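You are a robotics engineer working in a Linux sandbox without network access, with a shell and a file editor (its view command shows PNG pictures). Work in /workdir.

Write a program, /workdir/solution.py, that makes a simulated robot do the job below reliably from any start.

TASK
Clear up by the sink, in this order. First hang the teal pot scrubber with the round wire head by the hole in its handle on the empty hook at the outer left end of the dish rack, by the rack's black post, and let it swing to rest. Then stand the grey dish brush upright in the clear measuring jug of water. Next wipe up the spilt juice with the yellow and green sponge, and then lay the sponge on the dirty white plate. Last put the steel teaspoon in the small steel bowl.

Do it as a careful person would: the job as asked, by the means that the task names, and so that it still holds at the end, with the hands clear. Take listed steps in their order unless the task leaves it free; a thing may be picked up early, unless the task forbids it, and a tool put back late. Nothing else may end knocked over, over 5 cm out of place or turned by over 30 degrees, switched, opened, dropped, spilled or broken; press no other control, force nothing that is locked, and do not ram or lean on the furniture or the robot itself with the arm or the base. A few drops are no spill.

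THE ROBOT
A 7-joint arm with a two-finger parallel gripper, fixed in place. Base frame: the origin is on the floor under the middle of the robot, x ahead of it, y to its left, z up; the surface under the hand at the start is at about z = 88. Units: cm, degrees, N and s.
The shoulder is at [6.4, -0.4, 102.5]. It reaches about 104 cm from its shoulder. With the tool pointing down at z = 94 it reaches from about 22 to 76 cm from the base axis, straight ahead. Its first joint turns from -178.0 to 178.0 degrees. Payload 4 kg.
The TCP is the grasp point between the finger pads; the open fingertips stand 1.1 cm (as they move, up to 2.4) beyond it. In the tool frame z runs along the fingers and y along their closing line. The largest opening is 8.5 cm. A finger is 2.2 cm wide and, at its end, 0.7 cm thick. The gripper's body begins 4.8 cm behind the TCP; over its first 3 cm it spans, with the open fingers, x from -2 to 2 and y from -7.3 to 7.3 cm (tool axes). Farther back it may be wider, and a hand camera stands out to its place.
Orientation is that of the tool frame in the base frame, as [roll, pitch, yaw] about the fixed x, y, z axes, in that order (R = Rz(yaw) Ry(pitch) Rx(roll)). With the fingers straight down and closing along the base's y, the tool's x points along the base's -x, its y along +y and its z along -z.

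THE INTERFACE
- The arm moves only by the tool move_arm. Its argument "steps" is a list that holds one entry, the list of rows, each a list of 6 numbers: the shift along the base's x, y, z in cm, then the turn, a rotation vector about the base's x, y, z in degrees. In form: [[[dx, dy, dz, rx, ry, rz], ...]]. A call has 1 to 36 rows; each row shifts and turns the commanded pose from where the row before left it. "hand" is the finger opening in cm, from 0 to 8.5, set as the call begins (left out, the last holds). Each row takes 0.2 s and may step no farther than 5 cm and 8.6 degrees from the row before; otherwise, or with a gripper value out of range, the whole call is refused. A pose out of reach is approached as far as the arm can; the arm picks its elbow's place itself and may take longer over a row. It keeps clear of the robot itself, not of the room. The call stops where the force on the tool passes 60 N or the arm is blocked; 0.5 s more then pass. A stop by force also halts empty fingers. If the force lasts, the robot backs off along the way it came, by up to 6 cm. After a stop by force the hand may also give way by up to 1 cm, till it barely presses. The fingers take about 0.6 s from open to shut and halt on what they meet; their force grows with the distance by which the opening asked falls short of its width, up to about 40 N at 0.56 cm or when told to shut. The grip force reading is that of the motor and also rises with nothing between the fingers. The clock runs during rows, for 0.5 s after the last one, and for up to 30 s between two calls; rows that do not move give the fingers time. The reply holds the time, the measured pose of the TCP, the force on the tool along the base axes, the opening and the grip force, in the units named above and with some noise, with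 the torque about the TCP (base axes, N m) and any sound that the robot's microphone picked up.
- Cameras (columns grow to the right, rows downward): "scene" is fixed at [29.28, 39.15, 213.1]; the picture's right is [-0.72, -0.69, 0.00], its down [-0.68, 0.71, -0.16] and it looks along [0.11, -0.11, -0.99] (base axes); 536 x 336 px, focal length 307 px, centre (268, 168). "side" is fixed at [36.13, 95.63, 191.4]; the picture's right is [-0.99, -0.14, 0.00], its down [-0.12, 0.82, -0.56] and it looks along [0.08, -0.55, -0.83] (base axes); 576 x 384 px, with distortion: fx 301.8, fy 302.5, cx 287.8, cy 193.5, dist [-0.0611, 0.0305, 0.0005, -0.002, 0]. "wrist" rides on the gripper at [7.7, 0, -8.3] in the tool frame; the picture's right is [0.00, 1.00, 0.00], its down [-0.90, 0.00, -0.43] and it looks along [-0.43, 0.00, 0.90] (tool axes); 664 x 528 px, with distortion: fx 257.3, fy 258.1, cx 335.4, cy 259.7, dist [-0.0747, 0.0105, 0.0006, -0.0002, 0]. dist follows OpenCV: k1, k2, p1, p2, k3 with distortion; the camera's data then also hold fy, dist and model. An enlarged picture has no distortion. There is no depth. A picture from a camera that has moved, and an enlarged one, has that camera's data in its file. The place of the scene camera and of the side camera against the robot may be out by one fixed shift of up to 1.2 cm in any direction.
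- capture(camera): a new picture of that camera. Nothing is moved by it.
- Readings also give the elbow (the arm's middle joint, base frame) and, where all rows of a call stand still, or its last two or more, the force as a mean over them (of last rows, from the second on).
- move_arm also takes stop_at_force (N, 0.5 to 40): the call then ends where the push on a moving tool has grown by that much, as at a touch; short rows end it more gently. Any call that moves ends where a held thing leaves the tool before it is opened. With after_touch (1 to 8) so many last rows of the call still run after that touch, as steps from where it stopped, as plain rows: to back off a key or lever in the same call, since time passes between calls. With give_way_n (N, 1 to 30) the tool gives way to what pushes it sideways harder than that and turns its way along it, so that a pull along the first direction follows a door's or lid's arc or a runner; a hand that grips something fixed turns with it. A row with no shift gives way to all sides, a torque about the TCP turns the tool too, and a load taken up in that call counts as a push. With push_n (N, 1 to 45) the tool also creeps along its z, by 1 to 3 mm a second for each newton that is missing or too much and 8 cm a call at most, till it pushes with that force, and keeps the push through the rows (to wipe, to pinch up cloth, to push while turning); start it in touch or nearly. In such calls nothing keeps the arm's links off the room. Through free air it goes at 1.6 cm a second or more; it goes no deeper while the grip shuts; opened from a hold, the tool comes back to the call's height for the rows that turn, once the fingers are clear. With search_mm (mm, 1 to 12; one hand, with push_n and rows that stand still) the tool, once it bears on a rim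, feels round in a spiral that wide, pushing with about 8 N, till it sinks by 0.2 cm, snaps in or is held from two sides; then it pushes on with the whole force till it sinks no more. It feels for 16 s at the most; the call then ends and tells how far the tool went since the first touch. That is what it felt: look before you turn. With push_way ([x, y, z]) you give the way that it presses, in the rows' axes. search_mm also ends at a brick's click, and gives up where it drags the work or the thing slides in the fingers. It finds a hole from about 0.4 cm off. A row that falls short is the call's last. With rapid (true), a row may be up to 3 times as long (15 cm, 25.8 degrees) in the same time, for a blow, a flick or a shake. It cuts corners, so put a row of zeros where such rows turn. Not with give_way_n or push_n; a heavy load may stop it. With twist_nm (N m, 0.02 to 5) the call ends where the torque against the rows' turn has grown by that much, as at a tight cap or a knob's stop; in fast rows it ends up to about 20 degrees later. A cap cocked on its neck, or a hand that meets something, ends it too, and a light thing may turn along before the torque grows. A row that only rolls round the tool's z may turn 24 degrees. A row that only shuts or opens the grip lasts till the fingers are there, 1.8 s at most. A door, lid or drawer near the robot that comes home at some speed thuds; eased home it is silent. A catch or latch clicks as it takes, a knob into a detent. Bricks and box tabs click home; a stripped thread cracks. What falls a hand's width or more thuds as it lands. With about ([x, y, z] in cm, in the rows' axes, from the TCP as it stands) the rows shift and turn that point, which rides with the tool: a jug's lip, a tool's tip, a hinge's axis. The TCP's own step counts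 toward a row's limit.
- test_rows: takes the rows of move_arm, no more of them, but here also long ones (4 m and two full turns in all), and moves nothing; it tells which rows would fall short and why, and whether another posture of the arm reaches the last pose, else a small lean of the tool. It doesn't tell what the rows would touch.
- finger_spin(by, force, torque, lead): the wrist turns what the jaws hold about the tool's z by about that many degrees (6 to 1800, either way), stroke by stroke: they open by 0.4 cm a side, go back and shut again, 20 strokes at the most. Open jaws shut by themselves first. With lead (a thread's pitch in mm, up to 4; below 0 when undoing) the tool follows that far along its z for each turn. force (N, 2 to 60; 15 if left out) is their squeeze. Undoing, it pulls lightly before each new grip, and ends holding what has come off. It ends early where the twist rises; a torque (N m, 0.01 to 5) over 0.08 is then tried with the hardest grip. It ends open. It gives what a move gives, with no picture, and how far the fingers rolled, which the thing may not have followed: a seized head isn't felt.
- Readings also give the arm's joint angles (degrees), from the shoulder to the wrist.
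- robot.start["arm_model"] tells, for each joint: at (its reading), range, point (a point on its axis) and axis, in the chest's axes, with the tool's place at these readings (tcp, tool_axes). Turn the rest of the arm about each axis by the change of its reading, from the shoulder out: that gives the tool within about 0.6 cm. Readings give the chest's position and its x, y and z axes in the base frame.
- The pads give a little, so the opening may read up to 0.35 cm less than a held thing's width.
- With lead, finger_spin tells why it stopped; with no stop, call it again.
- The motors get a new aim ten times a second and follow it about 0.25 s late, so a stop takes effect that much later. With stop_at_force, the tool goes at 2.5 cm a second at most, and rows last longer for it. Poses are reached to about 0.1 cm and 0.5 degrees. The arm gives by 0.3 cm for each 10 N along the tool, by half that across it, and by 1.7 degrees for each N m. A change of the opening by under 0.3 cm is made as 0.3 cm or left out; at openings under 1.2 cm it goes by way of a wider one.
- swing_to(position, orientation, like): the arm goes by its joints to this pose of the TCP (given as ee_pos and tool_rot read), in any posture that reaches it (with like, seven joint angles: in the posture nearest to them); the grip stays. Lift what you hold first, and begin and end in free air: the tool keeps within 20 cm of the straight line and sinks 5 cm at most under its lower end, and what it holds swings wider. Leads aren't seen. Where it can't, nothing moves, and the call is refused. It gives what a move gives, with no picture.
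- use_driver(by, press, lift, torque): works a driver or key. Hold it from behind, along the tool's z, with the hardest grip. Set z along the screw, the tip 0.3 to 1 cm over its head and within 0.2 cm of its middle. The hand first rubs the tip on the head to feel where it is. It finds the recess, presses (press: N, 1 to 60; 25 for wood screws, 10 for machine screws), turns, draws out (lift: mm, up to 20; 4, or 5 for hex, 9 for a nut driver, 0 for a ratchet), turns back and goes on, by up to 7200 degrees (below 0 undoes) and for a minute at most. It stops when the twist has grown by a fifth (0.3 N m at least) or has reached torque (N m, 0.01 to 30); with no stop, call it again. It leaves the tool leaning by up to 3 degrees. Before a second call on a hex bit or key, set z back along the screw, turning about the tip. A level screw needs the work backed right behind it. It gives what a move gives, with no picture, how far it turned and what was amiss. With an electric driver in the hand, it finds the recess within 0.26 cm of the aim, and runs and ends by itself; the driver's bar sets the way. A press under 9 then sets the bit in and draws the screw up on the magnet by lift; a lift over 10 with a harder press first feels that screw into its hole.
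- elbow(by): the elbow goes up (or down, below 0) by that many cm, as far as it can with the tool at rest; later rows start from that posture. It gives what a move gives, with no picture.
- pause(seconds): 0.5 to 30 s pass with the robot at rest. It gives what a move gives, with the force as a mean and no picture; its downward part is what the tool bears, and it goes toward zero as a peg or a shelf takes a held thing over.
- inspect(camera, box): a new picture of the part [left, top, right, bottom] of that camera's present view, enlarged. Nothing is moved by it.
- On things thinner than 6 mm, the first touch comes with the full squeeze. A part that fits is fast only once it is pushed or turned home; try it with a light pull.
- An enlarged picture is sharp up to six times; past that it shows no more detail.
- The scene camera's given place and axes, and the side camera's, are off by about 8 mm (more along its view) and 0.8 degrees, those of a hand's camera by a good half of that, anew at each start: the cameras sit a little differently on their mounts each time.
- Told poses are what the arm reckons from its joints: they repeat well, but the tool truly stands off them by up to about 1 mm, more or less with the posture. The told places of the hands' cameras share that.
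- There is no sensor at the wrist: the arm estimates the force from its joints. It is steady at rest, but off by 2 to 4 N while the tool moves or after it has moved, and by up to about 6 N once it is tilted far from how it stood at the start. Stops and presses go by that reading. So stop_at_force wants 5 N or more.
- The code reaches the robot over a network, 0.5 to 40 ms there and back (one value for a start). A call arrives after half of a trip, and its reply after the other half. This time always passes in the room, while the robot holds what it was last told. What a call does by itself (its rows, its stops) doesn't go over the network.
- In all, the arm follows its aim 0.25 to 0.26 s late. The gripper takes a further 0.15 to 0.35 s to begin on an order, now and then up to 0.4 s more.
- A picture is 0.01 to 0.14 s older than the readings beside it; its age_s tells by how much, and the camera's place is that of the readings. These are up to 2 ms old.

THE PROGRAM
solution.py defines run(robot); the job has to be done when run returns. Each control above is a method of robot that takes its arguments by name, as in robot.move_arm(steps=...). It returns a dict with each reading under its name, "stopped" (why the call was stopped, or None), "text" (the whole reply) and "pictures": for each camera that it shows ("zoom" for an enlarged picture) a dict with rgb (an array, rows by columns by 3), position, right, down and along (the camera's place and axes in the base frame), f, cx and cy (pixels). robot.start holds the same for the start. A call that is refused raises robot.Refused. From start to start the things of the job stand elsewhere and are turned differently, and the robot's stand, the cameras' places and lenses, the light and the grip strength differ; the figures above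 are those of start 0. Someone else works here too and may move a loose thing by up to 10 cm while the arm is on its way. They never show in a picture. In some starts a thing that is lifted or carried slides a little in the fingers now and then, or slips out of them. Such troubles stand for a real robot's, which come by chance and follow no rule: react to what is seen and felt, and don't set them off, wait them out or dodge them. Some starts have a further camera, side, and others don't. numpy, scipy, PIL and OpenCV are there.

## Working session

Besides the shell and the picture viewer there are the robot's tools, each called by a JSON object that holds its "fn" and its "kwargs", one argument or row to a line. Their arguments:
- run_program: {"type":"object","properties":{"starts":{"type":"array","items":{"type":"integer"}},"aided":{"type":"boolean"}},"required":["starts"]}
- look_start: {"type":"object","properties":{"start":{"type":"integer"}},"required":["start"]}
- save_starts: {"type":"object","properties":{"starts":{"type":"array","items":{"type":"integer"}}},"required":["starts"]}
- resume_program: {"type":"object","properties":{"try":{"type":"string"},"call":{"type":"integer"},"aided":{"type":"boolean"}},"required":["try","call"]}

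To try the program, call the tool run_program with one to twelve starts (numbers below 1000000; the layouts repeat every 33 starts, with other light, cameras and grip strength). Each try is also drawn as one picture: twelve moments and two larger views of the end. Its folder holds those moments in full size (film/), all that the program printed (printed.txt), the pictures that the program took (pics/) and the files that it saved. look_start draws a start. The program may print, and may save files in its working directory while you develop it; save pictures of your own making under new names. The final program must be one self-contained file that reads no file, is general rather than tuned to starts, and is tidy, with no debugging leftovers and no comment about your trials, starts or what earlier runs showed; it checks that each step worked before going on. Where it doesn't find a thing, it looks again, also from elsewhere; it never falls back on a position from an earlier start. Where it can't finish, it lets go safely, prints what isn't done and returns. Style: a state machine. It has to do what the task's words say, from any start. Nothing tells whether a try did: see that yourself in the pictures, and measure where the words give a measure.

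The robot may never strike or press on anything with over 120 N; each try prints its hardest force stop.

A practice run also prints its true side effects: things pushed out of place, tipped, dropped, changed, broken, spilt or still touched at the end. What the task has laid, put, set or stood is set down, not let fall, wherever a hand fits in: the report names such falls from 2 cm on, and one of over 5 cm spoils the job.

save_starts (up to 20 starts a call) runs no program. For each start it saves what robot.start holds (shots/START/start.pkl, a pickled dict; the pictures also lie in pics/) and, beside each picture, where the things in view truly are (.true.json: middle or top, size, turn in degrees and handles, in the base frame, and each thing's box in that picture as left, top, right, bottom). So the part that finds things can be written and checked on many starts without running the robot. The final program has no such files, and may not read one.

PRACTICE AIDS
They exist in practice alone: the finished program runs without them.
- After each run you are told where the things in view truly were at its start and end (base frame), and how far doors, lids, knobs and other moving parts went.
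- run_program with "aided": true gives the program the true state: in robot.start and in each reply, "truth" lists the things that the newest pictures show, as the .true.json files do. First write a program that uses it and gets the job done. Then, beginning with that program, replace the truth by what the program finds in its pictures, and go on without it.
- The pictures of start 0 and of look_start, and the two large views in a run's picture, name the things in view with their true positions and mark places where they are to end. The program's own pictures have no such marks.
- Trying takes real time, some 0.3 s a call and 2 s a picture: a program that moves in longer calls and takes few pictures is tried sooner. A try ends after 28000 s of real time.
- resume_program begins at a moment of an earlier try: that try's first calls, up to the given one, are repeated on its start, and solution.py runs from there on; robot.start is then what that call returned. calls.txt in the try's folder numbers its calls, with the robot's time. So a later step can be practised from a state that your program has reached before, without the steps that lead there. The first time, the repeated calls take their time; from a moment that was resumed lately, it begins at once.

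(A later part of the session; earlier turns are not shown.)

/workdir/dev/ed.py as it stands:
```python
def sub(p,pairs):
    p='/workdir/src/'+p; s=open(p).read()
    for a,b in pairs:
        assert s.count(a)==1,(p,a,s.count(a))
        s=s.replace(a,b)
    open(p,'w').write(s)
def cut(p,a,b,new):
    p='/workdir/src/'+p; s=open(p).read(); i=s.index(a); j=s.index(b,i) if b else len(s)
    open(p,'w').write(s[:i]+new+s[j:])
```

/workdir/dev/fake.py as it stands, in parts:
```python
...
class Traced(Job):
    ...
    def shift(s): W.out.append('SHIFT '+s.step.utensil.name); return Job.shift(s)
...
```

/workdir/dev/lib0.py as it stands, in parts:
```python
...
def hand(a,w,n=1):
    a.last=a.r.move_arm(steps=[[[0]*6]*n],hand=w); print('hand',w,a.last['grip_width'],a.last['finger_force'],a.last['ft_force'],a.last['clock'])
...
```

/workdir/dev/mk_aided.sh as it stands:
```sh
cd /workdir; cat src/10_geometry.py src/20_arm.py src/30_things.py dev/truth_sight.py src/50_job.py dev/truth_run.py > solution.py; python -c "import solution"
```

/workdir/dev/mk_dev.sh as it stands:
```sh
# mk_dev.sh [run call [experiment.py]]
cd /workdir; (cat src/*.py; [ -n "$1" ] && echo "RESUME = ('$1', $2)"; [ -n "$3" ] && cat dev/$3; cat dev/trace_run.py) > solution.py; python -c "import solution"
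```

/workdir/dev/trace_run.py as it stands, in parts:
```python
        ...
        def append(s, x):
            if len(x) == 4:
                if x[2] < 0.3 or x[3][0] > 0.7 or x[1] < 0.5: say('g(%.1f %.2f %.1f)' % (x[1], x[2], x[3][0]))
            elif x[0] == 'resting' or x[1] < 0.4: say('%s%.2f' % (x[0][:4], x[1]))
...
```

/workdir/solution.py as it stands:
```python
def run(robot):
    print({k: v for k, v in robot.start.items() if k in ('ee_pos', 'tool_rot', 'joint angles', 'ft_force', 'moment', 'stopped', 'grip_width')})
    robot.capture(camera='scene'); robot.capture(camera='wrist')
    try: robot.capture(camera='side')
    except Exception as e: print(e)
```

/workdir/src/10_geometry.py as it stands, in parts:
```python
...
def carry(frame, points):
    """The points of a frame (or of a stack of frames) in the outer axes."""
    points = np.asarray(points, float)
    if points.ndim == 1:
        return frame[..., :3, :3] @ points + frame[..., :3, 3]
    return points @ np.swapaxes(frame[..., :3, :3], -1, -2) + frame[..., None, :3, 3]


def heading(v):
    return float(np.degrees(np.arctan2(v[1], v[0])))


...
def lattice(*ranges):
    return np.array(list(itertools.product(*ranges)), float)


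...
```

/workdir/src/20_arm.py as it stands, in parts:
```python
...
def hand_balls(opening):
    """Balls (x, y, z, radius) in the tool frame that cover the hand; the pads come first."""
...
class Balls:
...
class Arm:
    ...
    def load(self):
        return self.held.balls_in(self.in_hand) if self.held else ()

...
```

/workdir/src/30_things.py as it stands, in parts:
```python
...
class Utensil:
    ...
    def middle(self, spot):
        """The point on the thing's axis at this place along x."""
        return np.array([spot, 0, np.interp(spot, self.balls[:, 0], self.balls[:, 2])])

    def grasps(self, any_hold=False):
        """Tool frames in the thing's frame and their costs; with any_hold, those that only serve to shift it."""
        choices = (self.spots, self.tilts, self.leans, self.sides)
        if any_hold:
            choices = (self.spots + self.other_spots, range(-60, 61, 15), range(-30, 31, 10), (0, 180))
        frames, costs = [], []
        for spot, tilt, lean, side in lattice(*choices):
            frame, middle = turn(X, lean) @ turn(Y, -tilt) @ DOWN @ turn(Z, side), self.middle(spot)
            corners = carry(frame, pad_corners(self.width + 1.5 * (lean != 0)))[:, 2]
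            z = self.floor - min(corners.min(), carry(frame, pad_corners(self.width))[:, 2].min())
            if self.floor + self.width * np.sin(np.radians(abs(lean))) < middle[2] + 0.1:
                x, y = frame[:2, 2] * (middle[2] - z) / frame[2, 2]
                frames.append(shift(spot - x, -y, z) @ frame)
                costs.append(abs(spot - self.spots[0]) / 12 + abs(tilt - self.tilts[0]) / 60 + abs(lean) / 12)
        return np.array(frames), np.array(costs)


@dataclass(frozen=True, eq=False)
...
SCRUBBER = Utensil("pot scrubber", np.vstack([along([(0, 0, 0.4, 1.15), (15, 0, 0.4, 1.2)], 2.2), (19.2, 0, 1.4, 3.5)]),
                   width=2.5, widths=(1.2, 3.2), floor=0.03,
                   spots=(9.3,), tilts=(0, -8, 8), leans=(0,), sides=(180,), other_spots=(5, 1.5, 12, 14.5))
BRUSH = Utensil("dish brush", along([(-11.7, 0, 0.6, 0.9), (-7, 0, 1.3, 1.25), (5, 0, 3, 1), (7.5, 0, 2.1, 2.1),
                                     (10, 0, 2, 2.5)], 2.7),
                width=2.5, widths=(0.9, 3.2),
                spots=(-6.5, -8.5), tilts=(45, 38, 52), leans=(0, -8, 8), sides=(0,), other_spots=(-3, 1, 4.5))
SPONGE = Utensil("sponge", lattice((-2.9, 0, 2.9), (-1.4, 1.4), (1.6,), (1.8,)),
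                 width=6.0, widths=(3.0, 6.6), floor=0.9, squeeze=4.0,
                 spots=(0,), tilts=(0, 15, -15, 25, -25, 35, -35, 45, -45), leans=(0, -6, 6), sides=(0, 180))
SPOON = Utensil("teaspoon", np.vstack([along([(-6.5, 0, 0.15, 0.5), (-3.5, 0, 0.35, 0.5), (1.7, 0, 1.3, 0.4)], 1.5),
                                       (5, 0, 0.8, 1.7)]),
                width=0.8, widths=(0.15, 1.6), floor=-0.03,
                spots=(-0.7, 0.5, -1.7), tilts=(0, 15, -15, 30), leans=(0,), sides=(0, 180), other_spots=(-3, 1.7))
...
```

View /workdir/view/a.png

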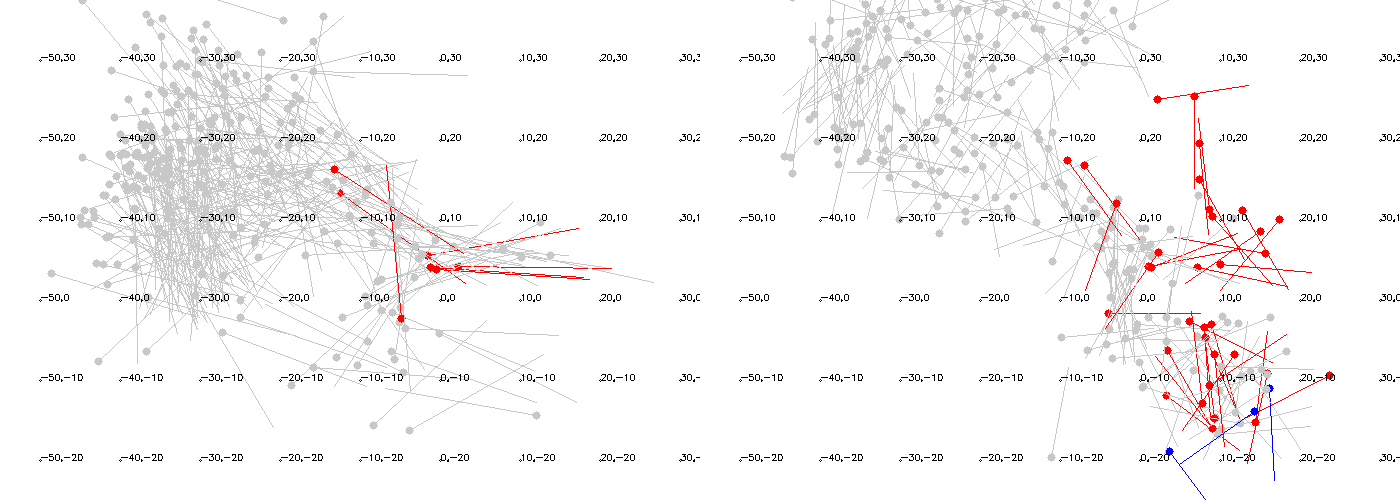

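```bash
cd /workdir/dev; python - <<'EOF'
from ed import *
sub('30_things.py',[("""        frames, costs = [], []
        for spot, tilt, lean, side in lattice(*choices):
""","""        frames, costs, hand = [], [], hand_balls(self.width + 1)
        for spot, tilt, lean, side in lattice(*choices):
"""),("""            if self.floor + self.width * np.sin(np.radians(abs(lean))) < middle[2] + 0.1:
                x, y = frame[:2, 2] * (middle[2] - z) / frame[2, 2]
                frames.append(shift(spot - x, -y, z) @ frame)
""","""            x, y = frame[:2, 2] * (middle[2] - z) / frame[2, 2]
            frame = shift(spot - x, -y, z) @ frame
            if (self.floor + self.width * np.sin(np.radians(abs(lean))) < middle[2] + 0.1
                    and np.all(Balls(self.balls).gap(carry(frame, hand[:, :3])) > hand[:, 3] - 0.5)):
                frames.append(frame)
""")])
EOF
cat > t50.py <<'EOF'
from ds import *
for u in (SCRUBBER,BRUSH,SPONGE,SPOON): print(u.name,len(u.grasps()[0]),len(lattice(u.spots,u.tilts,u.leans,u.sides)),len(u.grasps(True)[0]))
for f in sorted(glob.glob('runs/0[23][0458]_*/log2.json')):
    L=json.load(open(f)); o=[]; last=None
    for l in L:
        b=l['truth'].get('steel bowl')
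        if b and l['step'][:3]=='put':
            c=np.array(b['centre'][:2])
            if last is not None and np.linalg.norm(c-last)>.25: o.append('%s %s'%(l['stack'][0],(c-last).round(1)))
            last=c
        if l['stack'][0]=='gone' and l['held']=='teaspoon':
            T=np.array(l['tool']); B=np.array(l['places']['steel bowl']); S=T@np.array(l['in_hand']); bt=l['known']['steel bowl']['centre']
            o.append('[z %s head %.0f tip %s est.err %s]'%(T[:3,2].round(1),heading(S[:3,0]),(carry(S,(6.3,0,.5))-B[:3,3]).round(1),(B[:2,3]-bt[:2]).round(1)))
    if o: print(f.split('/')[1],*o)
EOF
python t50.py
```

```text
pot scrubber 3 3 223
dish brush 18 18 504
sponge 54 54 18
teaspoon 24 24 630
025_start10 [z [ 0.5 -0.7 -0.6] head 108 tip [-0.6  1.3  0.5] est.err [ 0.3 -0.1]]
025_start12 [z [ 0.7  0.5 -0.6] head -108 tip [-1.2 -2.7  1.1] est.err [-0.4 -0.1]] resting [-1.3  0.1]
025_start13 [z [ 0.7 -0.2 -0.7] head 94 tip [-0.5  1.5  0.5] est.err [0.2 0.5]]
025_start14 [z [ 0.1 -0.7 -0.7] head 55 tip [0.7 1.3 0.6] est.err [-0.1 -0.3]] resting [-0.4  0. ]
025_start3 [z [ 0.4 -0.7 -0.7] head 100 tip [-0.6  2.9  0.5] est.err [-0.1  0.2]] resting [-0.5  0. ]
025_start5 [z [ 0.7  0.5 -0.6] head -108 tip [-1.2 -2.7  0.9] est.err [ 0.2 -0. ]] resting [-1.2  0.1]
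028_start13 [z [ 0.7 -0.3 -0.7] head 85 tip [-0.2  1.4  0.6] est.err [0.2 0.5]]
028_start22 [z [ 0.7  0.4 -0.6] head -116 tip [-1.5 -2.6  0.9] est.err [-0.1 -0.2]] resting [-1.5  0.3]
028_start23 [z [ 0.7  0.5 -0.6] head -107 tip [-1.1 -2.7  0.9] est.err [0.1 0.2]] resting [-1.4  0.3]
028_start27 [z [ 0.2 -0.7 -0.7] head 66 tip [0.3 1.4 0.7] est.err [ 0.3 -0.5]] resting [-0.3  0. ]
028_start28 [z [ 0.8 -0.1 -0.6] head -151 tip [-2.7 -1.3  1. ] est.err [-0.4  0. ]] resting [-1.   1.5]
028_start30 [z [ 0.4 -0.7 -0.6] head 104 tip [-0.4  1.3  0.7] est.err [ 0.3 -0. ]]
028_start32 [z [ 0.5 -0.7 -0.6] head 108 tip [-0.6  1.4  0.5] est.err [0.2 0.1]]
028_start5 [z [ 0.7 -0.4 -0.6] head 110 tip [-1.2  2.7  1. ] est.err [0.3 0. ]] resting [-1.3 -0.4]
030_start25 [z [ 0.7 -0.2 -0.7] head 90 tip [-0.3  1.4  0.6] est.err [0.2 0. ]] resting [-0.1 -0.5]
030_start29 [z [ 0.7 -0.2 -0.7] head 95 tip [-0.4  1.4  0.5] est.err [ 0.5 -0.4]] resting [ 0.  -0.9]
030_start45 [z [ 0.2 -0.7 -0.7] head 87 tip [-0.   3.   0.6] est.err [-0.5 -0.2]]
030_start58 [z [ 0.7  0.2 -0.7] head -96 tip [-0.4 -1.4  0.5] est.err [ 0.6 -0.3]] resting [-0.1  0.3]
030_start63 [z [ 0.5 -0.7 -0.6] head 106 tip [-0.5  1.3  0.8] est.err [ 0.3 -0.4]]
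030_start95 [z [ 0.7 -0.3 -0.7] head 83 tip [-0.1  1.5  0.3] est.err [ 0.2 -0. ]] resting [-0.2 -0.5]
034_start104 [z [ 0.7  0.5 -0.6] head -108 tip [-1.1 -2.8  0.9] est.err [-0.2 -0.3]] resting [-1.7  0.6]
034_start105 [z [ 0.7  0.5 -0.6] head -108 tip [-1.2 -2.7  1.1] est.err [-0.3  0.5]] resting [-1.3  0.1]
034_start107 [z [ 0.7  0.5 -0.6] head -109 tip [-1.2 -2.7  1.2] est.err [-0.3  0.2]] resting [-1.4  0.2]
```

```bash
cd /workdir/dev; sh mk_dev.sh
```

```text
(no output)
```

{"fn": "run_program", "kwargs": {
  "starts": [112,113,114,115,116,117,118,119,120,121,122,123],
  "aided": true
}}

```text
start 112: the program ran to its end; ended at 319 s after 180 calls; force stops 0; side effects: none; picture: runs/036_start112/film.png
truly, at the start (base frame, cm): pot scrubber middle [36.5, 7.9, 89.4], turned 0.0 degrees; can opener hook top [86.0, -2.0, 116.7], turned -90.0 degrees; dish brush middle [62.5, 37.2, 90.0], turned 1.0 degrees; sponge middle [59.3, 44.7, 89.6]; lunch plate middle [40.9, 53.2, 89.0], turned -12.0 degrees; teaspoon middle [29.3, 29.6, 88.7], turned 161.0 degrees; steel bowl middle [81.5, -15.0, 90.7], turned -90.0 degrees; measuring jug middle [61.7, -7.4, 95.2], turned -128.0 degrees; plastic beaker middle [64.5, 19.6, 97.7], turned -90.0 degrees; salt spoon middle [72.1, 10.7, 97.6], turned -115.0 degrees; plastic beaker middle [64.5, 19.6, 94.3], turned -90.0 degrees; salt jar lid middle [72.1, 10.7, 98.3], turned -90.0 degrees; sugar jar lid middle [71.7, 17.7, 98.1], turned -90.0 degrees
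truly, at the end (base frame, cm): pot scrubber middle [85.7, -2.0, 105.3], turned 82.0 degrees; can opener hook top [86.0, -2.0, 116.7], turned -90.0 degrees; dish brush middle [60.6, -4.1, 99.2], turned -55.0 degrees; sponge middle [40.9, 53.2, 90.2]; lunch plate middle [40.9, 53.2, 89.0], turned -12.0 degrees; teaspoon middle [81.1, -19.6, 92.0], turned 101.0 degrees; steel bowl middle [81.6, -16.1, 90.7], turned -95.0 degrees; measuring jug middle [61.7, -7.4, 95.2], turned -128.0 degrees; rice bowl middle [79.6, -11.9, 128.1], turned -66.0 degrees; patterned bowl middle [79.6, -15.9, 127.3], turned 94.0 degrees; marbled dish middle [80.3, -21.8, 128.6], turned 96.0 degrees; salt spoon middle [72.2, 10.7, 97.6], turned -116.0 degrees
truly, parts that move: cutlery drawer slides from 0 (shut) to 420 (open) mm: 0 at the start, 0 to 0 on the way, 0 at the end; utensil drawer slides from 0 (shut) to 420 (open) mm: 0 at the start, 0 to 0 on the way, 0 at the end; spray bottle trigger turns from 0 (shut) to 20 (open) degrees: -0 at the start, -0 to -0 on the way, -0 at the end; kettle lid turns from 0 (shut) to 82 (open) degrees: -0 at the start, -0 to -0 on the way, -0 at the end; kettle switch turns from 0 (shut) to 14 (open) degrees: 0 at the start, 0 to 0 on the way, 0 at the end; tea drawer slides from 0 (shut) to 420 (open) mm: 0 at the start, 0 to 0 on the way, 0 at the end; tap spout turns from 0 (shut) to 35 (open) degrees: 0 at the start, 0 to 0 on the way, 0 at the end; tap lever turns from 0 (shut) to 48 (open) degrees: 0 at the start, 0 to 0 on the way, 0 at the end
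SURVEY@0 FIND_HOOK@11 PICK@21 HANG@35 CHECK@52 PICK@58 STOPPED@72(stopped in row 6: the held thing left the tool; the commande; [52. 37. 97.] [-180.  -52.    0.] q [  60.   30.    1.  107. -100.  -43.   57.] f [ 1. -0. -2.])
pick: the dish brush slipped out of the fingers
RECOVER@72 PICK@80 STAND@94 slid(0.5,8) CHECK@111 rest0.25 PICK@116 WIPE@126 CHECK@135 LAY@138 CHECK@147 rest0.83 PICK@149 g(1.0 0.25 0.1) PUT@161 g(0.5 0.27 0.4) CHECK@174 rest0.38 PARK@176 tilt 109 clock 318 cpu 40

start 113: the program ran to its end; ended at 324 s after 185 calls; force stops 0; side effects: none; picture: runs/036_start113/film.png
truly, at the start (base frame, cm): pot scrubber middle [36.5, 7.9, 89.4], turned 0.0 degrees; can opener hook top [86.0, -2.0, 116.7], turned -90.0 degrees; dish brush middle [62.5, 37.2, 90.0], turned 1.0 degrees; sponge middle [55.0, 29.5, 89.6]; lunch plate middle [54.8, 58.9, 89.0], turned 1.0 degrees; teaspoon middle [29.2, 32.9, 88.7], turned -125.0 degrees; steel bowl middle [81.6, -15.0, 90.7], turned -90.0 degrees; measuring jug middle [51.3, -9.5, 95.2], turned -8.0 degrees
truly, at the end (base frame, cm): pot scrubber middle [85.7, -2.0, 105.3], turned 85.0 degrees; can opener hook top [86.0, -2.0, 116.7], turned -90.0 degrees; dish brush middle [51.6, -7.3, 99.8], turned -118.0 degrees; sponge middle [55.0, 58.9, 90.2]; lunch plate middle [54.8, 58.9, 89.0], turned 1.0 degrees; teaspoon middle [81.7, -18.6, 92.0], turned 94.0 degrees; steel bowl middle [81.4, -15.5, 90.7], turned -91.0 degrees; measuring jug middle [51.3, -9.5, 95.2], turned -8.0 degrees; rice bowl middle [79.6, -11.8, 128.1], turned -66.0 degrees; patterned bowl middle [79.6, -15.9, 127.3], turned 94.0 degrees; marbled dish middle [80.3, -21.8, 128.6], turned 96.0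 degrees; salt spoon middle [72.1, 10.7, 97.6], turned -115.0 degrees
truly, parts that move: cutlery drawer slides from 0 (shut) to 420 (open) mm: 0 at the start, 0 to 0 on the way, 0 at the end; utensil drawer slides from 0 (shut) to 420 (open) mm: 0 at the start, 0 to 0 on the way, 0 at the end; spray bottle trigger turns from 0 (shut) to 20 (open) degrees: -0 at the start, -0 to -0 on the way, -0 at the end; tea drawer slides from 0 (shut) to 420 (open) mm: 0 at the start, 0 to 0 on the way, 0 at the end; kettle switch turns from 0 (shut) to 14 (open) degrees: 0 at the start, 0 to 0 on the way, 0 at the end; tap spout turns from 0 (shut) to 35 (open) degrees: 0 at the start, 0 to 0 on the way, 0 at the end; tap lever turns from 0 (shut) to 48 (open) degrees: 0 at the start, 0 to 0 on the way, 0 at the end
SURVEY@0 FIND_HOOK@10 PICK@20 slid(2.2,14) HANG@33 SHIFT@33 STOPPED@34(the held thing left the tool; the commanded pose is now the ; [37.  6. 96.] [-180.    0.  -90.] q [  12.    6.    1.  116.   -0.   57. -102.] f [ 0. -1. -1.])
shift: the pot scrubber slipped out of the fingers
RECOVER@34 PICK@38 HANG@48 CHECK@64 PICK@70
pick: the dish brush slipped out of the fingers
RECOVER@83 PICK@90 slid(1.0,1) STAND@103 CHECK@120 rest0.58 PICK@123 WIPE@133 CHECK@142 LAY@144 CHECK@155 rest0.91 PICK@157 g(1.0 0.29 0.1) PUT@167 g(0.5 0.23 0.3) CHECK@179 rest0.40 PARK@181 tilt 59 clock 324 cpu 35

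start 114: the program ran to its end; ended at 271 s after 159 calls; force stops 0; side effects: none; picture: runs/036_start114/film.png
truly, at the start (base frame, cm): pot scrubber middle [36.5, 12.9, 89.4], turned 0.0 degrees; can opener hook top [86.0, 3.0, 116.7], turned -90.0 degrees; dish brush middle [62.5, 42.2, 90.0], turned 1.0 degrees; sponge middle [55.0, 34.5, 89.6]; lunch plate middle [39.3, 58.2, 89.0], turned -13.0 degrees; teaspoon middle [29.7, 33.6, 88.7], turned 169.0 degrees; steel bowl middle [81.6, -10.0, 90.7], turned -90.0 degrees; measuring jug middle [54.3, 4.8, 95.2], turned -170.0 degrees; patterned bowl middle [79.6, -10.9, 127.3], turned 94.0 degrees; rice bowl middle [79.6, -6.8, 128.1], turned -66.0 degrees
truly, at the end (base frame, cm): pot scrubber middle [85.8, 3.0, 105.3], turned 91.0 degrees; can opener hook top [86.0, 3.0, 116.7], turned -90.0 degrees; dish brush middle [55.1, 7.5, 99.8], turned -65.0 degrees; sponge middle [39.5, 58.3, 90.2]; lunch plate middle [39.3, 58.2, 89.0], turned -13.0 degrees; teaspoon middle [81.3, -14.4, 92.0], turned 86.0 degrees; steel bowl middle [81.5, -11.0, 90.7], turned -95.0 degrees; patterned bowl middle [79.6, -10.9, 127.3], turned 94.0 degrees; measuring jug middle [54.3, 4.8, 95.2], turned -170.0 degrees; rice bowl middle [79.6, -6.8, 128.1], turned -66.0 degrees; marbled dish middle [80.3, -16.8, 128.6], turned 96.0 degrees; ribbed glass middle [84.4, -25.0, 130.3], turned -90.0 degrees; tap spout middle [79.2, -34.5, 114.0], turned to 0.0 degrees (shut 0.0, open 35.0)
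truly, parts that move: tap spout turns from 0 (shut) to 35 (open) degrees: 0 at the start, 0 to 0 on the way, 0 at the end; cutlery drawer slides from 0 (shut) to 420 (open) mm: 0 at the start, 0 to 0 on the way, 0 at the end; utensil drawer slides from 0 (shut) to 420 (open) mm: 0 at the start, 0 to 0 on the way, 0 at the end; spray bottle trigger turns from 0 (shut) to 20 (open) degrees: -0 at the start, -0 to -0 on the way, -0 at the end; tea drawer slides from 0 (shut) to 420 (open) mm: 0 at the start, 0 to 0 on the way, 0 at the end; kettle switch turns from 0 (shut) to 14 (open) degrees: 0 at the start, 0 to 0 on the way, 0 at the end; tap lever turns from 0 (shut) to 48 (open) degrees: 0 at the start, 0 to 0 on the way, 0 at the end
SURVEY@0 FIND_HOOK@10 PICK@20 HANG@35 CHECK@51 PICK@57 STAND@72 CHECK@89 rest0.56 PICK@93 WIPE@103 CHECK@114 LAY@117 CHECK@126 rest0.89 PICK@129 g(1.0 0.24 0.3) PUT@141 g(0.6 0.27 0.3) CHECK@153 rest0.37 PARK@155 tilt 69 clock 271 cpu 30

start 115: the program ran to its end; ended at 279 s after 160 calls; force stops 0; side effects: none; picture: runs/036_start115/film.png
truly, at the start (base frame, cm): pot scrubber middle [36.5, 17.9, 89.4], turned 0.0 degrees; dish brush middle [62.5, 47.2, 90.0], turned 1.0 degrees; sponge middle [55.0, 39.5, 89.6]; lunch plate middle [33.4, 63.5, 89.0], turned -154.0 degrees; teaspoon middle [27.1, 29.8, 88.7], turned -103.0 degrees; steel bowl middle [81.5, -5.0, 90.7], turned -90.0 degrees
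truly, at the end (base frame, cm): pot scrubber middle [85.7, 8.1, 105.3], turned 81.0 degrees; can opener hook top [86.0, 8.0, 116.7], turned -90.0 degrees; dish brush middle [52.4, 2.2, 99.8], turned -129.0 degrees; sponge middle [33.4, 63.8, 90.2]; lunch plate middle [33.4, 63.5, 89.0], turned -154.0 degrees; teaspoon middle [82.5, -1.0, 91.9], turned -106.0 degrees; steel bowl middle [81.6, -4.1, 90.7], turned -85.0 degrees; measuring jug middle [51.7, -1.0, 95.2], turned -51.0 degrees; rice bowl middle [79.6, -1.9, 128.1], turned -66.0 degrees; patterned bowl middle [79.6, -5.9, 127.3], turned 94.0 degrees; marbled dish middle [80.3, -11.8, 128.6], turned 96.0 degrees; salt spoon middle [72.1, 20.7, 97.6], turned -115.0 degrees; ribbed glass middle [84.4, -20.0, 130.3], turned -90.0 degrees
truly, parts that move: cutlery drawer slides from 0 (shut) to 420 (open) mm: 0 at the start, 0 to 0 on the way, 0 at the end; utensil drawer slides from 0 (shut) to 420 (open) mm: 0 at the start, 0 to 0 on the way, 0 at the end; spray bottle trigger turns from 0 (shut) to 20 (open) degrees: -0 at the start, -0 to -0 on the way, -0 at the end; tea drawer slides from 0 (shut) to 420 (open) mm: 0 at the start, 0 to 0 on the way, 0 at the end; tap spout turns from 0 (shut) to 35 (open) degrees: 0 at the start, 0 to 0 on the way, 0 at the end
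SURVEY@0 FIND_HOOK@10 PICK@20 HANG@34 CHECK@49 PICK@59 slid(1.2,3) STAND@73 CHECK@90 rest0.61 PICK@93 WIPE@103 CHECK@114 LAY@116 CHECK@125 rest0.88 PICK@128 g(1.0 0.26 0.8) PUT@139 g(0.5 0.20 0.3) CHECK@152 rest0.54 PARK@156 tilt 59 clock 279 cpu 32

start 116: the program ran to its end; ended at 296 s after 169 calls; force stops 0; side effects: none; picture: runs/036_start116/film.png
truly, at the start (base frame, cm): pot scrubber middle [36.5, 17.9, 89.4], turned 0.0 degrees; can opener hook top [86.0, 8.0, 116.7], turned -90.0 degrees; dish brush middle [62.5, 47.2, 90.0], turned 1.0 degrees; sponge middle [55.0, 39.5, 89.6]; lunch plate middle [48.2, 64.5, 89.0], turned -3.0 degrees; teaspoon middle [30.0, 37.6, 88.7], turned -128.0 degrees; steel bowl middle [81.5, -5.0, 90.7], turned -90.0 degrees; plastic beaker middle [64.5, 29.6, 97.7], turned -90.0 degrees; plastic beaker middle [64.5, 29.6, 94.3], turned -90.0 degrees; salt spoon middle [72.1, 20.7, 97.6], turned -115.0 degrees; sugar jar lid middle [71.7, 27.7, 98.1], turned -90.0 degrees; salt jar lid middle [72.1, 20.7, 98.3], turned -90.0 degrees; measuring jug middle [55.8, -2.0, 95.2], turned -5.0 degrees
truly, at the end (base frame, cm): pot scrubber middle [85.7, 8.1, 105.3], turned 85.0 degrees; can opener hook top [86.0, 8.0, 116.7], turned -90.0 degrees; dish brush middle [53.3, 1.0, 99.1], turned -73.0 degrees; sponge middle [48.2, 64.5, 90.2]; lunch plate middle [48.2, 64.5, 89.0], turned -3.0 degrees; teaspoon middle [78.9, -7.4, 92.0], turned 64.0 degrees; steel bowl middle [80.6, -4.5, 90.7], turned -89.0 degrees; measuring jug middle [55.8, -2.0, 95.2], turned -5.0 degrees; patterned bowl middle [79.6, -5.9, 127.3], turned 94.0 degrees; marbled dish middle [80.3, -11.8, 128.6], turned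 96.0 degrees; rice bowl middle [79.6, -1.9, 128.1], turned -66.0 degrees; tap spout middle [79.2, -29.5, 114.0], turned to 0.0 degrees (shut 0.0, open 35.0); ribbed glass middle [84.4, -20.0, 130.3], turned -90.0 degrees
truly, parts that move: tap spout turns from 0 (shut) to 35 (open) degrees: 0 at the start, 0 to 0 on the way, 0 at the end; cutlery drawer slides from 0 (shut) to 420 (open) mm: 0 at the start, 0 to 0 on the way, 0 at the end; utensil drawer slides from 0 (shut) to 420 (open) mm: 0 at the start, 0 to 0 on the way, 0 at the end; spray bottle trigger turns from 0 (shut) to 20 (open) degrees: -0 at the start, -0 to -0 on the way, -0 at the end; tea drawer slides from 0 (shut) to 420 (open) mm: 0 at the start, 0 to 0 on the way, 0 at the end; kettle switch turns from 0 (shut) to 14 (open) degrees: 0 at the start, 0 to 0 on the way, 0 at the end; tap lever turns from 0 (shut) to 48 (open) degrees: 0 at the start, 0 to 0 on the way, 0 at the end
SURVEY@0 FIND_HOOK@10 PICK@20 HANG@34 CHECK@51 PICK@57 slid(0.8,2) STAND@71 CHECK@93 rest0.49 PICK@98 g(0.4 0.11 0.1) WIPE@110 CHECK@123 LAY@126 CHECK@137 rest0.90 PICK@139 PUT@150 CHECK@163 rest0.55 PARK@165 tilt 122 clock 296 cpu 32

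start 117: the program ran to its end; ended at 378 s after 219 calls; force stops 0; side effects: none; picture: runs/036_start117/film.png
truly, at the start (base frame, cm): pot scrubber middle [36.5, 17.9, 89.4], turned 0.0 degrees; can opener hook top [86.0, 8.0, 116.7], turned -90.0 degrees; dish brush middle [62.5, 47.2, 90.0], turned 1.0 degrees; sponge middle [55.0, 39.5, 89.6]; lunch plate middle [45.0, 67.3, 89.0], turned -92.0 degrees; teaspoon middle [29.3, 35.4, 88.7], turned 15.0 degrees; steel bowl middle [81.5, -5.0, 90.7], turned -90.0 degrees; measuring jug middle [52.7, 14.3, 95.2], turned 147.0 degrees; rice bowl middle [79.6, -1.9, 128.1], turned -66.0 degrees; patterned bowl middle [79.6, -5.9, 127.3], turned 94.0 degrees; marbled dish middle [80.3, -11.8, 128.6], turned 96.0 degrees
truly, at the end (base frame, cm): pot scrubber middle [85.7, 8.0, 105.3], turned 81.0 degrees; can opener hook top [86.0, 8.0, 116.7], turned -90.0 degrees; dish brush middle [55.2, 15.7, 99.7], turned -111.0 degrees; sponge middle [45.1, 67.0, 90.2]; lunch plate middle [45.0, 67.3, 89.0], turned -92.0 degrees; teaspoon middle [81.7, -2.5, 91.8], turned -113.0 degrees; steel bowl middle [80.3, -4.6, 90.7], turned -86.0 degrees; patterned bowl middle [79.6, -5.9, 127.3], turned 94.0 degrees; rice bowl middle [79.6, -1.9, 128.1], turned -66.0 degrees; measuring jug middle [52.7, 14.3, 95.2], turned 147.0 degrees; marbled dish middle [80.3, -11.8, 128.6], turned 96.0 degrees
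truly, parts that move: cutlery drawer slides from 0 (shut) to 420 (open) mm: 0 at the start, 0 to 0 on the way, 0 at the end; utensil drawer slides from 0 (shut) to 420 (open) mm: 0 at the start, 0 to 0 on the way, 0 at the end; tap spout turns from 0 (shut) to 35 (open) degrees: 0 at the start, 0 to 0 on the way, 0 at the end; tea drawer slides from 0 (shut) to 420 (open) mm: 0 at the start, 0 to 0 on the way, 0 at the end; spray bottle trigger turns from 0 (shut) to 20 (open) degrees: -0 at the start, -0 to -0 on the way, -0 at the end; kettle switch turns from 0 (shut) to 14 (open) degrees: 0 at the start, 0 to 0 on the way, 0 at the end
SURVEY@0 bowl!1.0,0 FIND_HOOK@12 PICK@22 HANG@36 slid(0.6,7)
hang: the arm fell short of its goal
RECOVER@45 HANG@46 SHIFT@46 FIND_HOOK@56 PICK@69 HANG@84 CHECK@99 PICK@105 slid(2.0,2) STAND@119 slid(0.9,3) CHECK@135 rest0.59 PICK@140 WIPE@150 CHECK@159 LAY@162 CHECK@171 rest0.92 PICK@173 STOPPED@182(stopped in row 5: the held thing left the tool; the commande; [29. 35. 95.] [-180.   15.   15.] q [ 49.  28.  -2.  89.  -9.  75. -32.] f [ 1. -4. -2.])
pick: the teaspoon slipped out of the fingers
RECOVER@182 PICK@188 g(1.0 0.26 0.5) PUT@198 g(0.0 0.07 9.8) CHECK@209 rest0.52 PARK@214 tilt 59 clock 378 cpu 41

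start 118: the program ran to its end; ended at 286 s after 163 calls; force stops 0; side effects: none; picture: runs/036_start118/film.png
truly, at the start (base frame, cm): pot scrubber middle [36.5, 17.9, 89.4], turned 0.0 degrees; can opener hook top [86.0, 8.0, 116.7], turned -90.0 degrees; dish brush middle [63.5, 59.1, 90.0], turned 88.0 degrees; sponge middle [52.3, 44.9, 89.6]; lunch plate middle [40.9, 65.1, 89.0], turned -109.0 degrees; teaspoon middle [26.2, 28.8, 88.7], turned -85.0 degrees; steel bowl middle [81.5, -5.0, 90.7], turned -90.0 degrees; measuring jug middle [53.2, 8.5, 95.2], turned 6.0 degrees; plastic beaker middle [64.5, 29.6, 97.7], turned -90.0 degrees; salt spoon middle [72.1, 20.7, 97.6], turned -115.0 degrees; salt jar lid middle [72.1, 20.7, 98.3], turned -90.0 degrees; plastic beaker middle [64.5, 29.6, 94.3], turned -90.0 degrees; sugar jar lid middle [71.7, 27.7, 98.1], turned -90.0 degrees; rice bowl middle [79.6, -1.9, 128.1], turned -66.0 degrees; patterned bowl middle [79.6, -5.9, 127.3], turned 94.0 degrees; salt jar middle [72.1, 20.7, 93.2], turned -90.0 degrees
truly, at the end (base frame, cm): pot scrubber middle [85.7, 8.0, 105.3], turned 87.0 degrees; can opener hook top [86.0, 8.0, 116.7], turned -90.0 degrees; dish brush middle [51.1, 10.7, 99.8], turned -67.0 degrees; sponge middle [41.1, 65.2, 90.2]; lunch plate middle [40.9, 65.1, 89.0], turned -109.0 degrees; teaspoon middle [80.8, -2.2, 91.9], turned -107.0 degrees; steel bowl middle [80.2, -4.9, 90.7], turned -89.0 degrees; patterned bowl middle [79.6, -5.9, 127.3], turned 94.0 degrees; measuring jug middle [53.2, 8.5, 95.2], turned 6.0 degrees; rice bowl middle [79.6, -1.9, 128.1], turned -66.0 degrees; marbled dish middle [80.3, -11.8, 128.6], turned 96.0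 degrees; ribbed glass middle [84.4, -20.0, 130.3], turned -90.0 degrees; tap spout middle [79.2, -29.5, 114.0], turned to 0.0 degrees (shut 0.0, open 35.0)
truly, parts that move: tap spout turns from 0 (shut) to 35 (open) degrees: 0 at the start, 0 to 0 on the way, 0 at the end; cutlery drawer slides from 0 (shut) to 420 (open) mm: 0 at the start, 0 to 0 on the way, 0 at the end; utensil drawer slides from 0 (shut) to 420 (open) mm: 0 at the start, 0 to 0 on the way, 0 at the end; spray bottle trigger turns from 0 (shut) to 20 (open) degrees: -0 at the start, -0 to -0 on the way, -0 at the end; kettle switch turns from 0 (shut) to 14 (open) degrees: 0 at the start, 0 to 0 on the way, 0 at the end; tea drawer slides from 0 (shut) to 420 (open) mm: 0 at the start, 0 to 0 on the way, 0 at the end
SURVEY@0 FIND_HOOK@11 PICK@21 HANG@35 CHECK@50 PICK@56 slid(0.8,3) STAND@71 CHECK@92 rest0.50 PICK@96 WIPE@107 CHECK@116 LAY@118 CHECK@127 rest0.84 PICK@132 PUT@144 CHECK@156 rest0.50 PARK@159 tilt 70 clock 286 cpu 30

start 119: the program ran to its end; ended at 315 s after 179 calls; force stops 0; side effects: none; picture: runs/036_start119/film.png
truly, at the start (base frame, cm): pot scrubber middle [22.9, -31.5, 89.4], turned -90.0 degrees; can opener hook top [13.0, -81.0, 116.7], turned 180.0 degrees; dish brush middle [52.2, -57.5, 90.0], turned -89.0 degrees; sponge middle [44.5, -50.0, 89.6]; lunch plate middle [72.8, -45.1, 89.0], turned -178.0 degrees; teaspoon middle [36.4, -22.1, 88.7], turned -175.0 degrees; steel bowl middle [0.0, -76.6, 90.7], turned -180.0 degrees; measuring jug middle [7.3, -52.7, 95.2], turned -111.0 degrees; marbled dish middle [-6.8, -75.3, 128.6], turned 6.0 degrees; patterned bowl middle [-0.9, -74.6, 127.3], turned 4.0 degrees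; rice bowl middle [3.2, -74.6, 128.1], turned -156.0 degrees; tap spout middle [-24.5, -74.2, 114.0], turned to 0.0 degrees (shut 0.0, open 35.0); ribbed glass middle [-15.0, -79.4, 130.3], turned -180.0 degrees
truly, at the end (base frame, cm): pot scrubber middle [13.0, -80.7, 105.3], turned -5.0 degrees; can opener hook top [13.0, -81.0, 116.7], turned 180.0 degrees; dish brush middle [10.2, -51.8, 99.8], turned 173.0 degrees; sponge middle [72.7, -45.2, 90.2]; lunch plate middle [72.8, -45.1, 89.0], turned -178.0 degrees; teaspoon middle [-2.3, -75.2, 91.9], turned -10.0 degrees; steel bowl middle [0.4, -75.2, 90.7], turned 177.0 degrees; patterned bowl middle [-0.9, -74.6, 127.3], turned 4.0 degrees; rice bowl middle [3.2, -74.6, 128.1], turned -156.0 degrees; marbled dish middle [-6.8, -75.3, 128.6], turned 6.0 degrees; measuring jug middle [7.3, -52.7, 95.2], turned -111.0 degrees; ribbed glass middle [-15.0, -79.4, 130.3], turned -180.0 degrees
truly, parts that move: tap spout turns from 0 (shut) to 35 (open) degrees: 0 at the start, 0 to 0 on the way, 0 at the end; cutlery drawer slides from 0 (shut) to 420 (open) mm: 0 at the start, 0 to 0 on the way, 0 at the end; utensil drawer slides from 0 (shut) to 420 (open) mm: 0 at the start, 0 to 0 on the way, 0 at the end; spray bottle trigger turns from 0 (shut) to 20 (open) degrees: -0 at the start, -0 to -0 on the way, -0 at the end; tea drawer slides from 0 (shut) to 420 (open) mm: 0 at the start, 0 to 0 on the way, 0 at the end; kettle switch turns from 0 (shut) to 14 (open) degrees: 0 at the start, 0 to 0 on the way, 0 at the end; tap lever turns from 0 (shut) to 48 (open) degrees: 0 at the start, 0 to 0 on the way, 0 at the end
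SURVEY@0 plate!1.3,0 FIND_HOOK@11 PICK@22 HANG@36 CHECK@50 PICK@56 STOPPED@68(stopped in row 7: the held thing left the tool; the commande; [ 52. -50.  99.] [-180.  -38.  -89.] q [-35.  39.  -0.  73.  40.  51. -76.] f [-2. -1. -2.])
pick: the dish brush slipped out of the fingers
RECOVER@68 PICK@74 g(1.0 0.54 0.9) slid(0.9,4) STAND@87 CHECK@104 rest0.61 PICK@107 WIPE@118 CHECK@127 LAY@129 CHECK@140 rest0.91 PICK@142 PUT@154 g(0.0 0.00 1.1) CHECK@167 rest0.46 PARK@171 tilt 61 clock 315 cpu 37

start 120: the program ran to its end; ended at 355 s after 193 calls; force stops 0; side effects: none; picture: runs/036_start120/film.png
truly, at the start (base frame, cm): pot scrubber middle [36.5, 17.9, 89.4], turned 0.0 degrees; can opener hook top [86.0, 8.0, 116.7], turned -90.0 degrees; dish brush middle [57.4, 59.5, 90.0], turned -109.0 degrees; sponge middle [61.9, 40.4, 89.6]; lunch plate middle [34.5, 63.7, 89.0], turned -160.0 degrees; teaspoon middle [30.4, 38.2, 88.7], turned -82.0 degrees; steel bowl middle [81.6, -5.0, 90.7], turned -90.0 degrees
truly, at the end (base frame, cm): pot scrubber middle [85.8, 8.0, 105.3], turned 89.0 degrees; can opener hook top [86.0, 8.0, 116.7], turned -90.0 degrees; dish brush middle [52.6, 14.4, 99.7], turned -58.0 degrees; sponge middle [34.5, 64.1, 90.2]; lunch plate middle [34.5, 63.7, 89.0], turned -160.0 degrees; teaspoon middle [81.1, -7.2, 91.7], turned 108.0 degrees; steel bowl middle [80.2, -5.3, 90.7], turned -92.0 degrees; patterned bowl middle [79.6, -5.9, 127.3], turned 94.0 degrees; rice bowl middle [79.6, -1.8, 128.1], turned -66.0 degrees; marbled dish middle [80.3, -11.8, 128.6], turned 96.0 degrees; measuring jug middle [55.7, 13.7, 95.2], turned 39.0 degrees; ribbed glass middle [84.4, -20.0, 130.3], turned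 -90.0 degrees; tap spout middle [79.2, -29.5, 114.0], turned to 0.0 degrees (shut 0.0, open 35.0)
truly, parts that move: tap spout turns from 0 (shut) to 35 (open) degrees: 0 at the start, 0 to 0 on the way, 0 at the end; cutlery drawer slides from 0 (shut) to 420 (open) mm: 0 at the start, 0 to 0 on the way, 0 at the end; utensil drawer slides from 0 (shut) to 420 (open) mm: 0 at the start, 0 to 0 on the way, 0 at the end; tea drawer slides from 0 (shut) to 420 (open) mm: 0 at the start, 0 to 0 on the way, 0 at the end; kettle switch turns from 0 (shut) to 14 (open) degrees: 0 at the start, 0 to 0 on the way, 0 at the end; kettle lid turns from 0 (shut) to 82 (open) degrees: -0 at the start, -0 to -0 on the way, -0 at the end; spray bottle trigger turns from 0 (shut) to 20 (open) degrees: -0 at the start, -0 to -0 on the way, -0 at the end; tap lever turns from 0 (shut) to 48 (open) degrees: 0 at the start, 0 to 0 on the way, 0 at the end
SURVEY@0 brush!1.6,1 FIND_HOOK@10 PICK@20 HANG@35 CHECK@49 PICK@59 dish0.39 slid(0.3,6) SHIFT@73 PICK@85 STAND@101 CHECK@116 rest0.52 PICK@123 WIPE@135 CHECK@146 LAY@148 CHECK@157 rest0.89 PICK@160 PUT@172 CHECK@185 rest0.46 PARK@188 tilt 87 clock 355 cpu 35

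start 121: the program ran to its end; ended at 293 s after 166 calls; force stops 0; side effects: none; picture: runs/036_start121/film.png
truly, at the start (base frame, cm): pot scrubber middle [36.5, 17.9, 89.4], turned 0.0 degrees; can opener hook top [86.0, 8.0, 116.7], turned -90.0 degrees; dish brush middle [62.5, 47.2, 90.0], turned 1.0 degrees; sponge middle [55.0, 39.5, 89.6]; lunch plate middle [33.4, 59.5, 89.0], turned -90.0 degrees; teaspoon middle [29.8, 39.9, 88.7], turned 26.0 degrees; steel bowl middle [81.5, -5.0, 90.7], turned -90.0 degrees; measuring jug middle [51.8, 0.4, 95.2], turned 32.0 degrees; rice bowl middle [79.6, -1.9, 128.1], turned -66.0 degrees; patterned bowl middle [79.6, -5.9, 127.3], turned 94.0 degrees
truly, at the end (base frame, cm): pot scrubber middle [85.7, 8.0, 105.3], turned 85.0 degrees; can opener hook top [86.0, 8.0, 116.7], turned -90.0 degrees; dish brush middle [48.3, 1.6, 99.1], turned -45.0 degrees; sponge middle [33.4, 59.4, 90.2]; lunch plate middle [33.4, 59.5, 89.0], turned -90.0 degrees; teaspoon middle [83.1, -8.8, 92.2], turned 106.0 degrees; steel bowl middle [81.5, -5.0, 90.7], turned -90.0 degrees; measuring jug middle [51.8, 0.4, 95.2], turned 32.0 degrees; patterned bowl middle [79.6, -5.9, 127.3], turned 94.0 degrees; marbled dish middle [80.3, -11.8, 128.6], turned 96.0 degrees; rice bowl middle [79.6, -1.9, 128.1], turned -66.0 degrees; tap spout middle [79.2, -29.5, 114.0], turned to 0.0 degrees (shut 0.0, open 35.0); ribbed glass middle [84.4, -20.0, 130.3], turned -90.0 degrees
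truly, parts that move: tap spout turns from 0 (shut) to 35 (open) degrees: 0 at the start, 0 to 0 on the way, 0 at the end; cutlery drawer slides from 0 (shut) to 420 (open) mm: 0 at the start, 0 to 0 on the way, 0 at the end; utensil drawer slides from 0 (shut) to 420 (open) mm: 0 at the start, 0 to 0 on the way, 0 at the end; tea drawer slides from 0 (shut) to 420 (open) mm: 0 at the start, 0 to 0 on the way, 0 at the end; kettle switch turns from 0 (shut) to 14 (open) degrees: 0 at the start, 0 to 0 on the way, 0 at the end; tap lever turns from 0 (shut) to 48 (open) degrees: 0 at the start, 0 to 0 on the way, 0 at the end
SURVEY@0 FIND_HOOK@12 PICK@22 HANG@36 CHECK@53 PICK@61 STAND@75 dish0.38 slid(0.2,8) dish0.37 slid(0.9,8) CHECK@95 rest0.51 PICK@100 WIPE@112 CHECK@122 LAY@125 CHECK@134 rest0.88 PICK@137 PUT@148 g(0.0 0.04 10.1) CHECK@159 rest0.37 PARK@163 tilt 122 clock 293 cpu 32

start 122: the program ran to its end; ended at 304 s after 173 calls; force stops 0; side effects: none; picture: runs/036_start122/film.png
truly, at the start (base frame, cm): pot scrubber middle [36.5, 17.9, 89.4], turned 0.0 degrees; can opener hook top [86.0, 8.0, 116.7], turned -90.0 degrees; dish brush middle [62.5, 47.2, 90.0], turned 1.0 degrees; sponge middle [55.0, 39.5, 89.6]; lunch plate middle [56.4, 65.5, 89.0], turned -161.0 degrees; teaspoon middle [26.6, 48.6, 88.7], turned -77.0 degrees; steel bowl middle [81.5, -5.0, 90.7], turned -90.0 degrees; measuring jug middle [60.2, 0.9, 95.2], turned -162.0 degrees; patterned bowl middle [79.6, -5.9, 127.3], turned 94.0 degrees; marbled dish middle [80.3, -11.8, 128.6], turned 96.0 degrees; rice bowl middle [79.6, -1.9, 128.1], turned -66.0 degrees
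truly, at the end (base frame, cm): pot scrubber middle [85.7, 8.0, 105.3], turned 80.0 degrees; can opener hook top [86.0, 8.0, 116.7], turned -90.0 degrees; dish brush middle [60.5, 4.3, 99.1], turned -68.0 degrees; sponge middle [57.2, 65.7, 90.2]; lunch plate middle [56.4, 65.5, 89.0], turned -161.0 degrees; teaspoon middle [81.0, -2.4, 91.8], turned -115.0 degrees; steel bowl middle [80.2, -4.7, 90.7], turned -89.0 degrees; patterned bowl middle [79.6, -5.9, 127.3], turned 94.0 degrees; rice bowl middle [79.6, -1.9, 128.1], turned -66.0 degrees; measuring jug middle [60.2, 0.9, 95.2], turned -162.0 degrees; marbled dish middle [80.3, -11.8, 128.6], turned 96.0 degrees; ribbed glass middle [84.4, -20.0, 130.3], turned -90.0 degrees; tap spout middle [79.2, -29.5, 114.0], turned to 0.0 degrees (shut 0.0, open 35.0)
truly, parts that move: tap spout turns from 0 (shut) to 35 (open) degrees: 0 at the start, 0 to 0 on the way, 0 at the end; cutlery drawer slides from 0 (shut) to 420 (open) mm: 0 at the start, 0 to 0 on the way, 0 at the end; utensil drawer slides from 0 (shut) to 420 (open) mm: 0 at the start, 0 to 0 on the way, 0 at the end; spray bottle trigger turns from 0 (shut) to 20 (open) degrees: -0 at the start, -0 to -0 on the way, -0 at the end; tea drawer slides from 0 (shut) to 420 (open) mm: 0 at the start, 0 to 0 on the way, 0 at the end; kettle switch turns from 0 (shut) to 14 (open) degrees: 0 at the start, 0 to 0 on the way, 0 at the end; tap lever turns from 0 (shut) to 48 (open) degrees: 0 at the start, 0 to 0 on the way, 0 at the end
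SURVEY@0 FIND_HOOK@10 PICK@20 HANG@34 CHECK@51 PICK@61 slid(1.5,3) STAND@75 CHECK@95 rest0.49 PICK@102 g(0.1 0.06 1.0) WIPE@114 CHECK@125 LAY@128 g(0.4 0.22 0.0) CHECK@139 rest0.89 PICK@143 PUT@154 CHECK@166 rest0.47 PARK@169 tilt 122 clock 304 cpu 36

start 123: the program ran to its end; ended at 324 s after 176 calls; force stops 0; side effects: none; picture: runs/036_start123/film.png
truly, at the start (base frame, cm): pot scrubber middle [36.5, 17.9, 89.4], turned 0.0 degrees; can opener hook top [86.0, 8.0, 116.7], turned -90.0 degrees; dish brush middle [66.1, 58.3, 90.0], turned 83.0 degrees; sponge middle [55.0, 39.5, 89.6]; lunch plate middle [42.4, 63.0, 89.0], turned -9.0 degrees; teaspoon middle [29.8, 40.9, 88.7], turned -38.0 degrees; steel bowl middle [81.5, -5.0, 90.7], turned -90.0 degrees; measuring jug middle [63.0, -2.8, 95.2], turned -30.0 degrees; rice bowl middle [79.6, -1.9, 128.1], turned -66.0 degrees; patterned bowl middle [79.6, -5.9, 127.3], turned 94.0 degrees
truly, at the end (base frame, cm): pot scrubber middle [85.7, 8.0, 105.3], turned 89.0 degrees; can opener hook top [86.0, 8.0, 116.7], turned -90.0 degrees; dish brush middle [61.8, 0.8, 99.3], turned -86.0 degrees; sponge middle [42.4, 63.1, 90.2]; lunch plate middle [42.4, 63.0, 89.0], turned -9.0 degrees; teaspoon middle [82.6, -7.9, 91.9], turned 107.0 degrees; steel bowl middle [81.5, -5.0, 90.7], turned -90.0 degrees; patterned bowl middle [79.6, -5.9, 127.3], turned 94.0 degrees; rice bowl middle [79.6, -1.9, 128.1], turned -66.0 degrees; measuring jug middle [63.1, -2.7, 95.2], turned -29.0 degrees; marbled dish middle [80.3, -11.8, 128.6], turned 96.0 degrees; ribbed glass middle [84.4, -20.0, 130.3], turned -90.0 degrees
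truly, parts that move: cutlery drawer slides from 0 (shut) to 420 (open) mm: 0 at the start, 0 to 0 on the way, 0 at the end; utensil drawer slides from 0 (shut) to 420 (open) mm: 0 at the start, 0 to 0 on the way, 0 at the end; spray bottle trigger turns from 0 (shut) to 20 (open) degrees: -0 at the start, -0 to -0 on the way, -0 at the end; tea drawer slides from 0 (shut) to 420 (open) mm: 0 at the start, 0 to 0 on the way, 0 at the end; tap spout turns from 0 (shut) to 35 (open) degrees: 0 at the start, 0 to 0 on the way, 0 at the end; kettle switch turns from 0 (shut) to 14 (open) degrees: 0 at the start, 0 to 0 on the way, 0 at the end; tap lever turns from 0 (shut) to 48 (open) degrees: 0 at the start, 0 to 0 on the way, 0 at the end
SURVEY@0 FIND_HOOK@12 PICK@22 HANG@36 CHECK@53 PICK@59 slid(1.3,5) STAND@74 CHECK@91 rest0.22 PICK@96 WIPE@108 CHECK@119 LAY@123 CHECK@134 rest0.88 PICK@138 PUT@150 g(0.6 0.24 0.4) CHECK@165 rest0.44 PARK@169 tilt 105 clock 324 cpu 34
```

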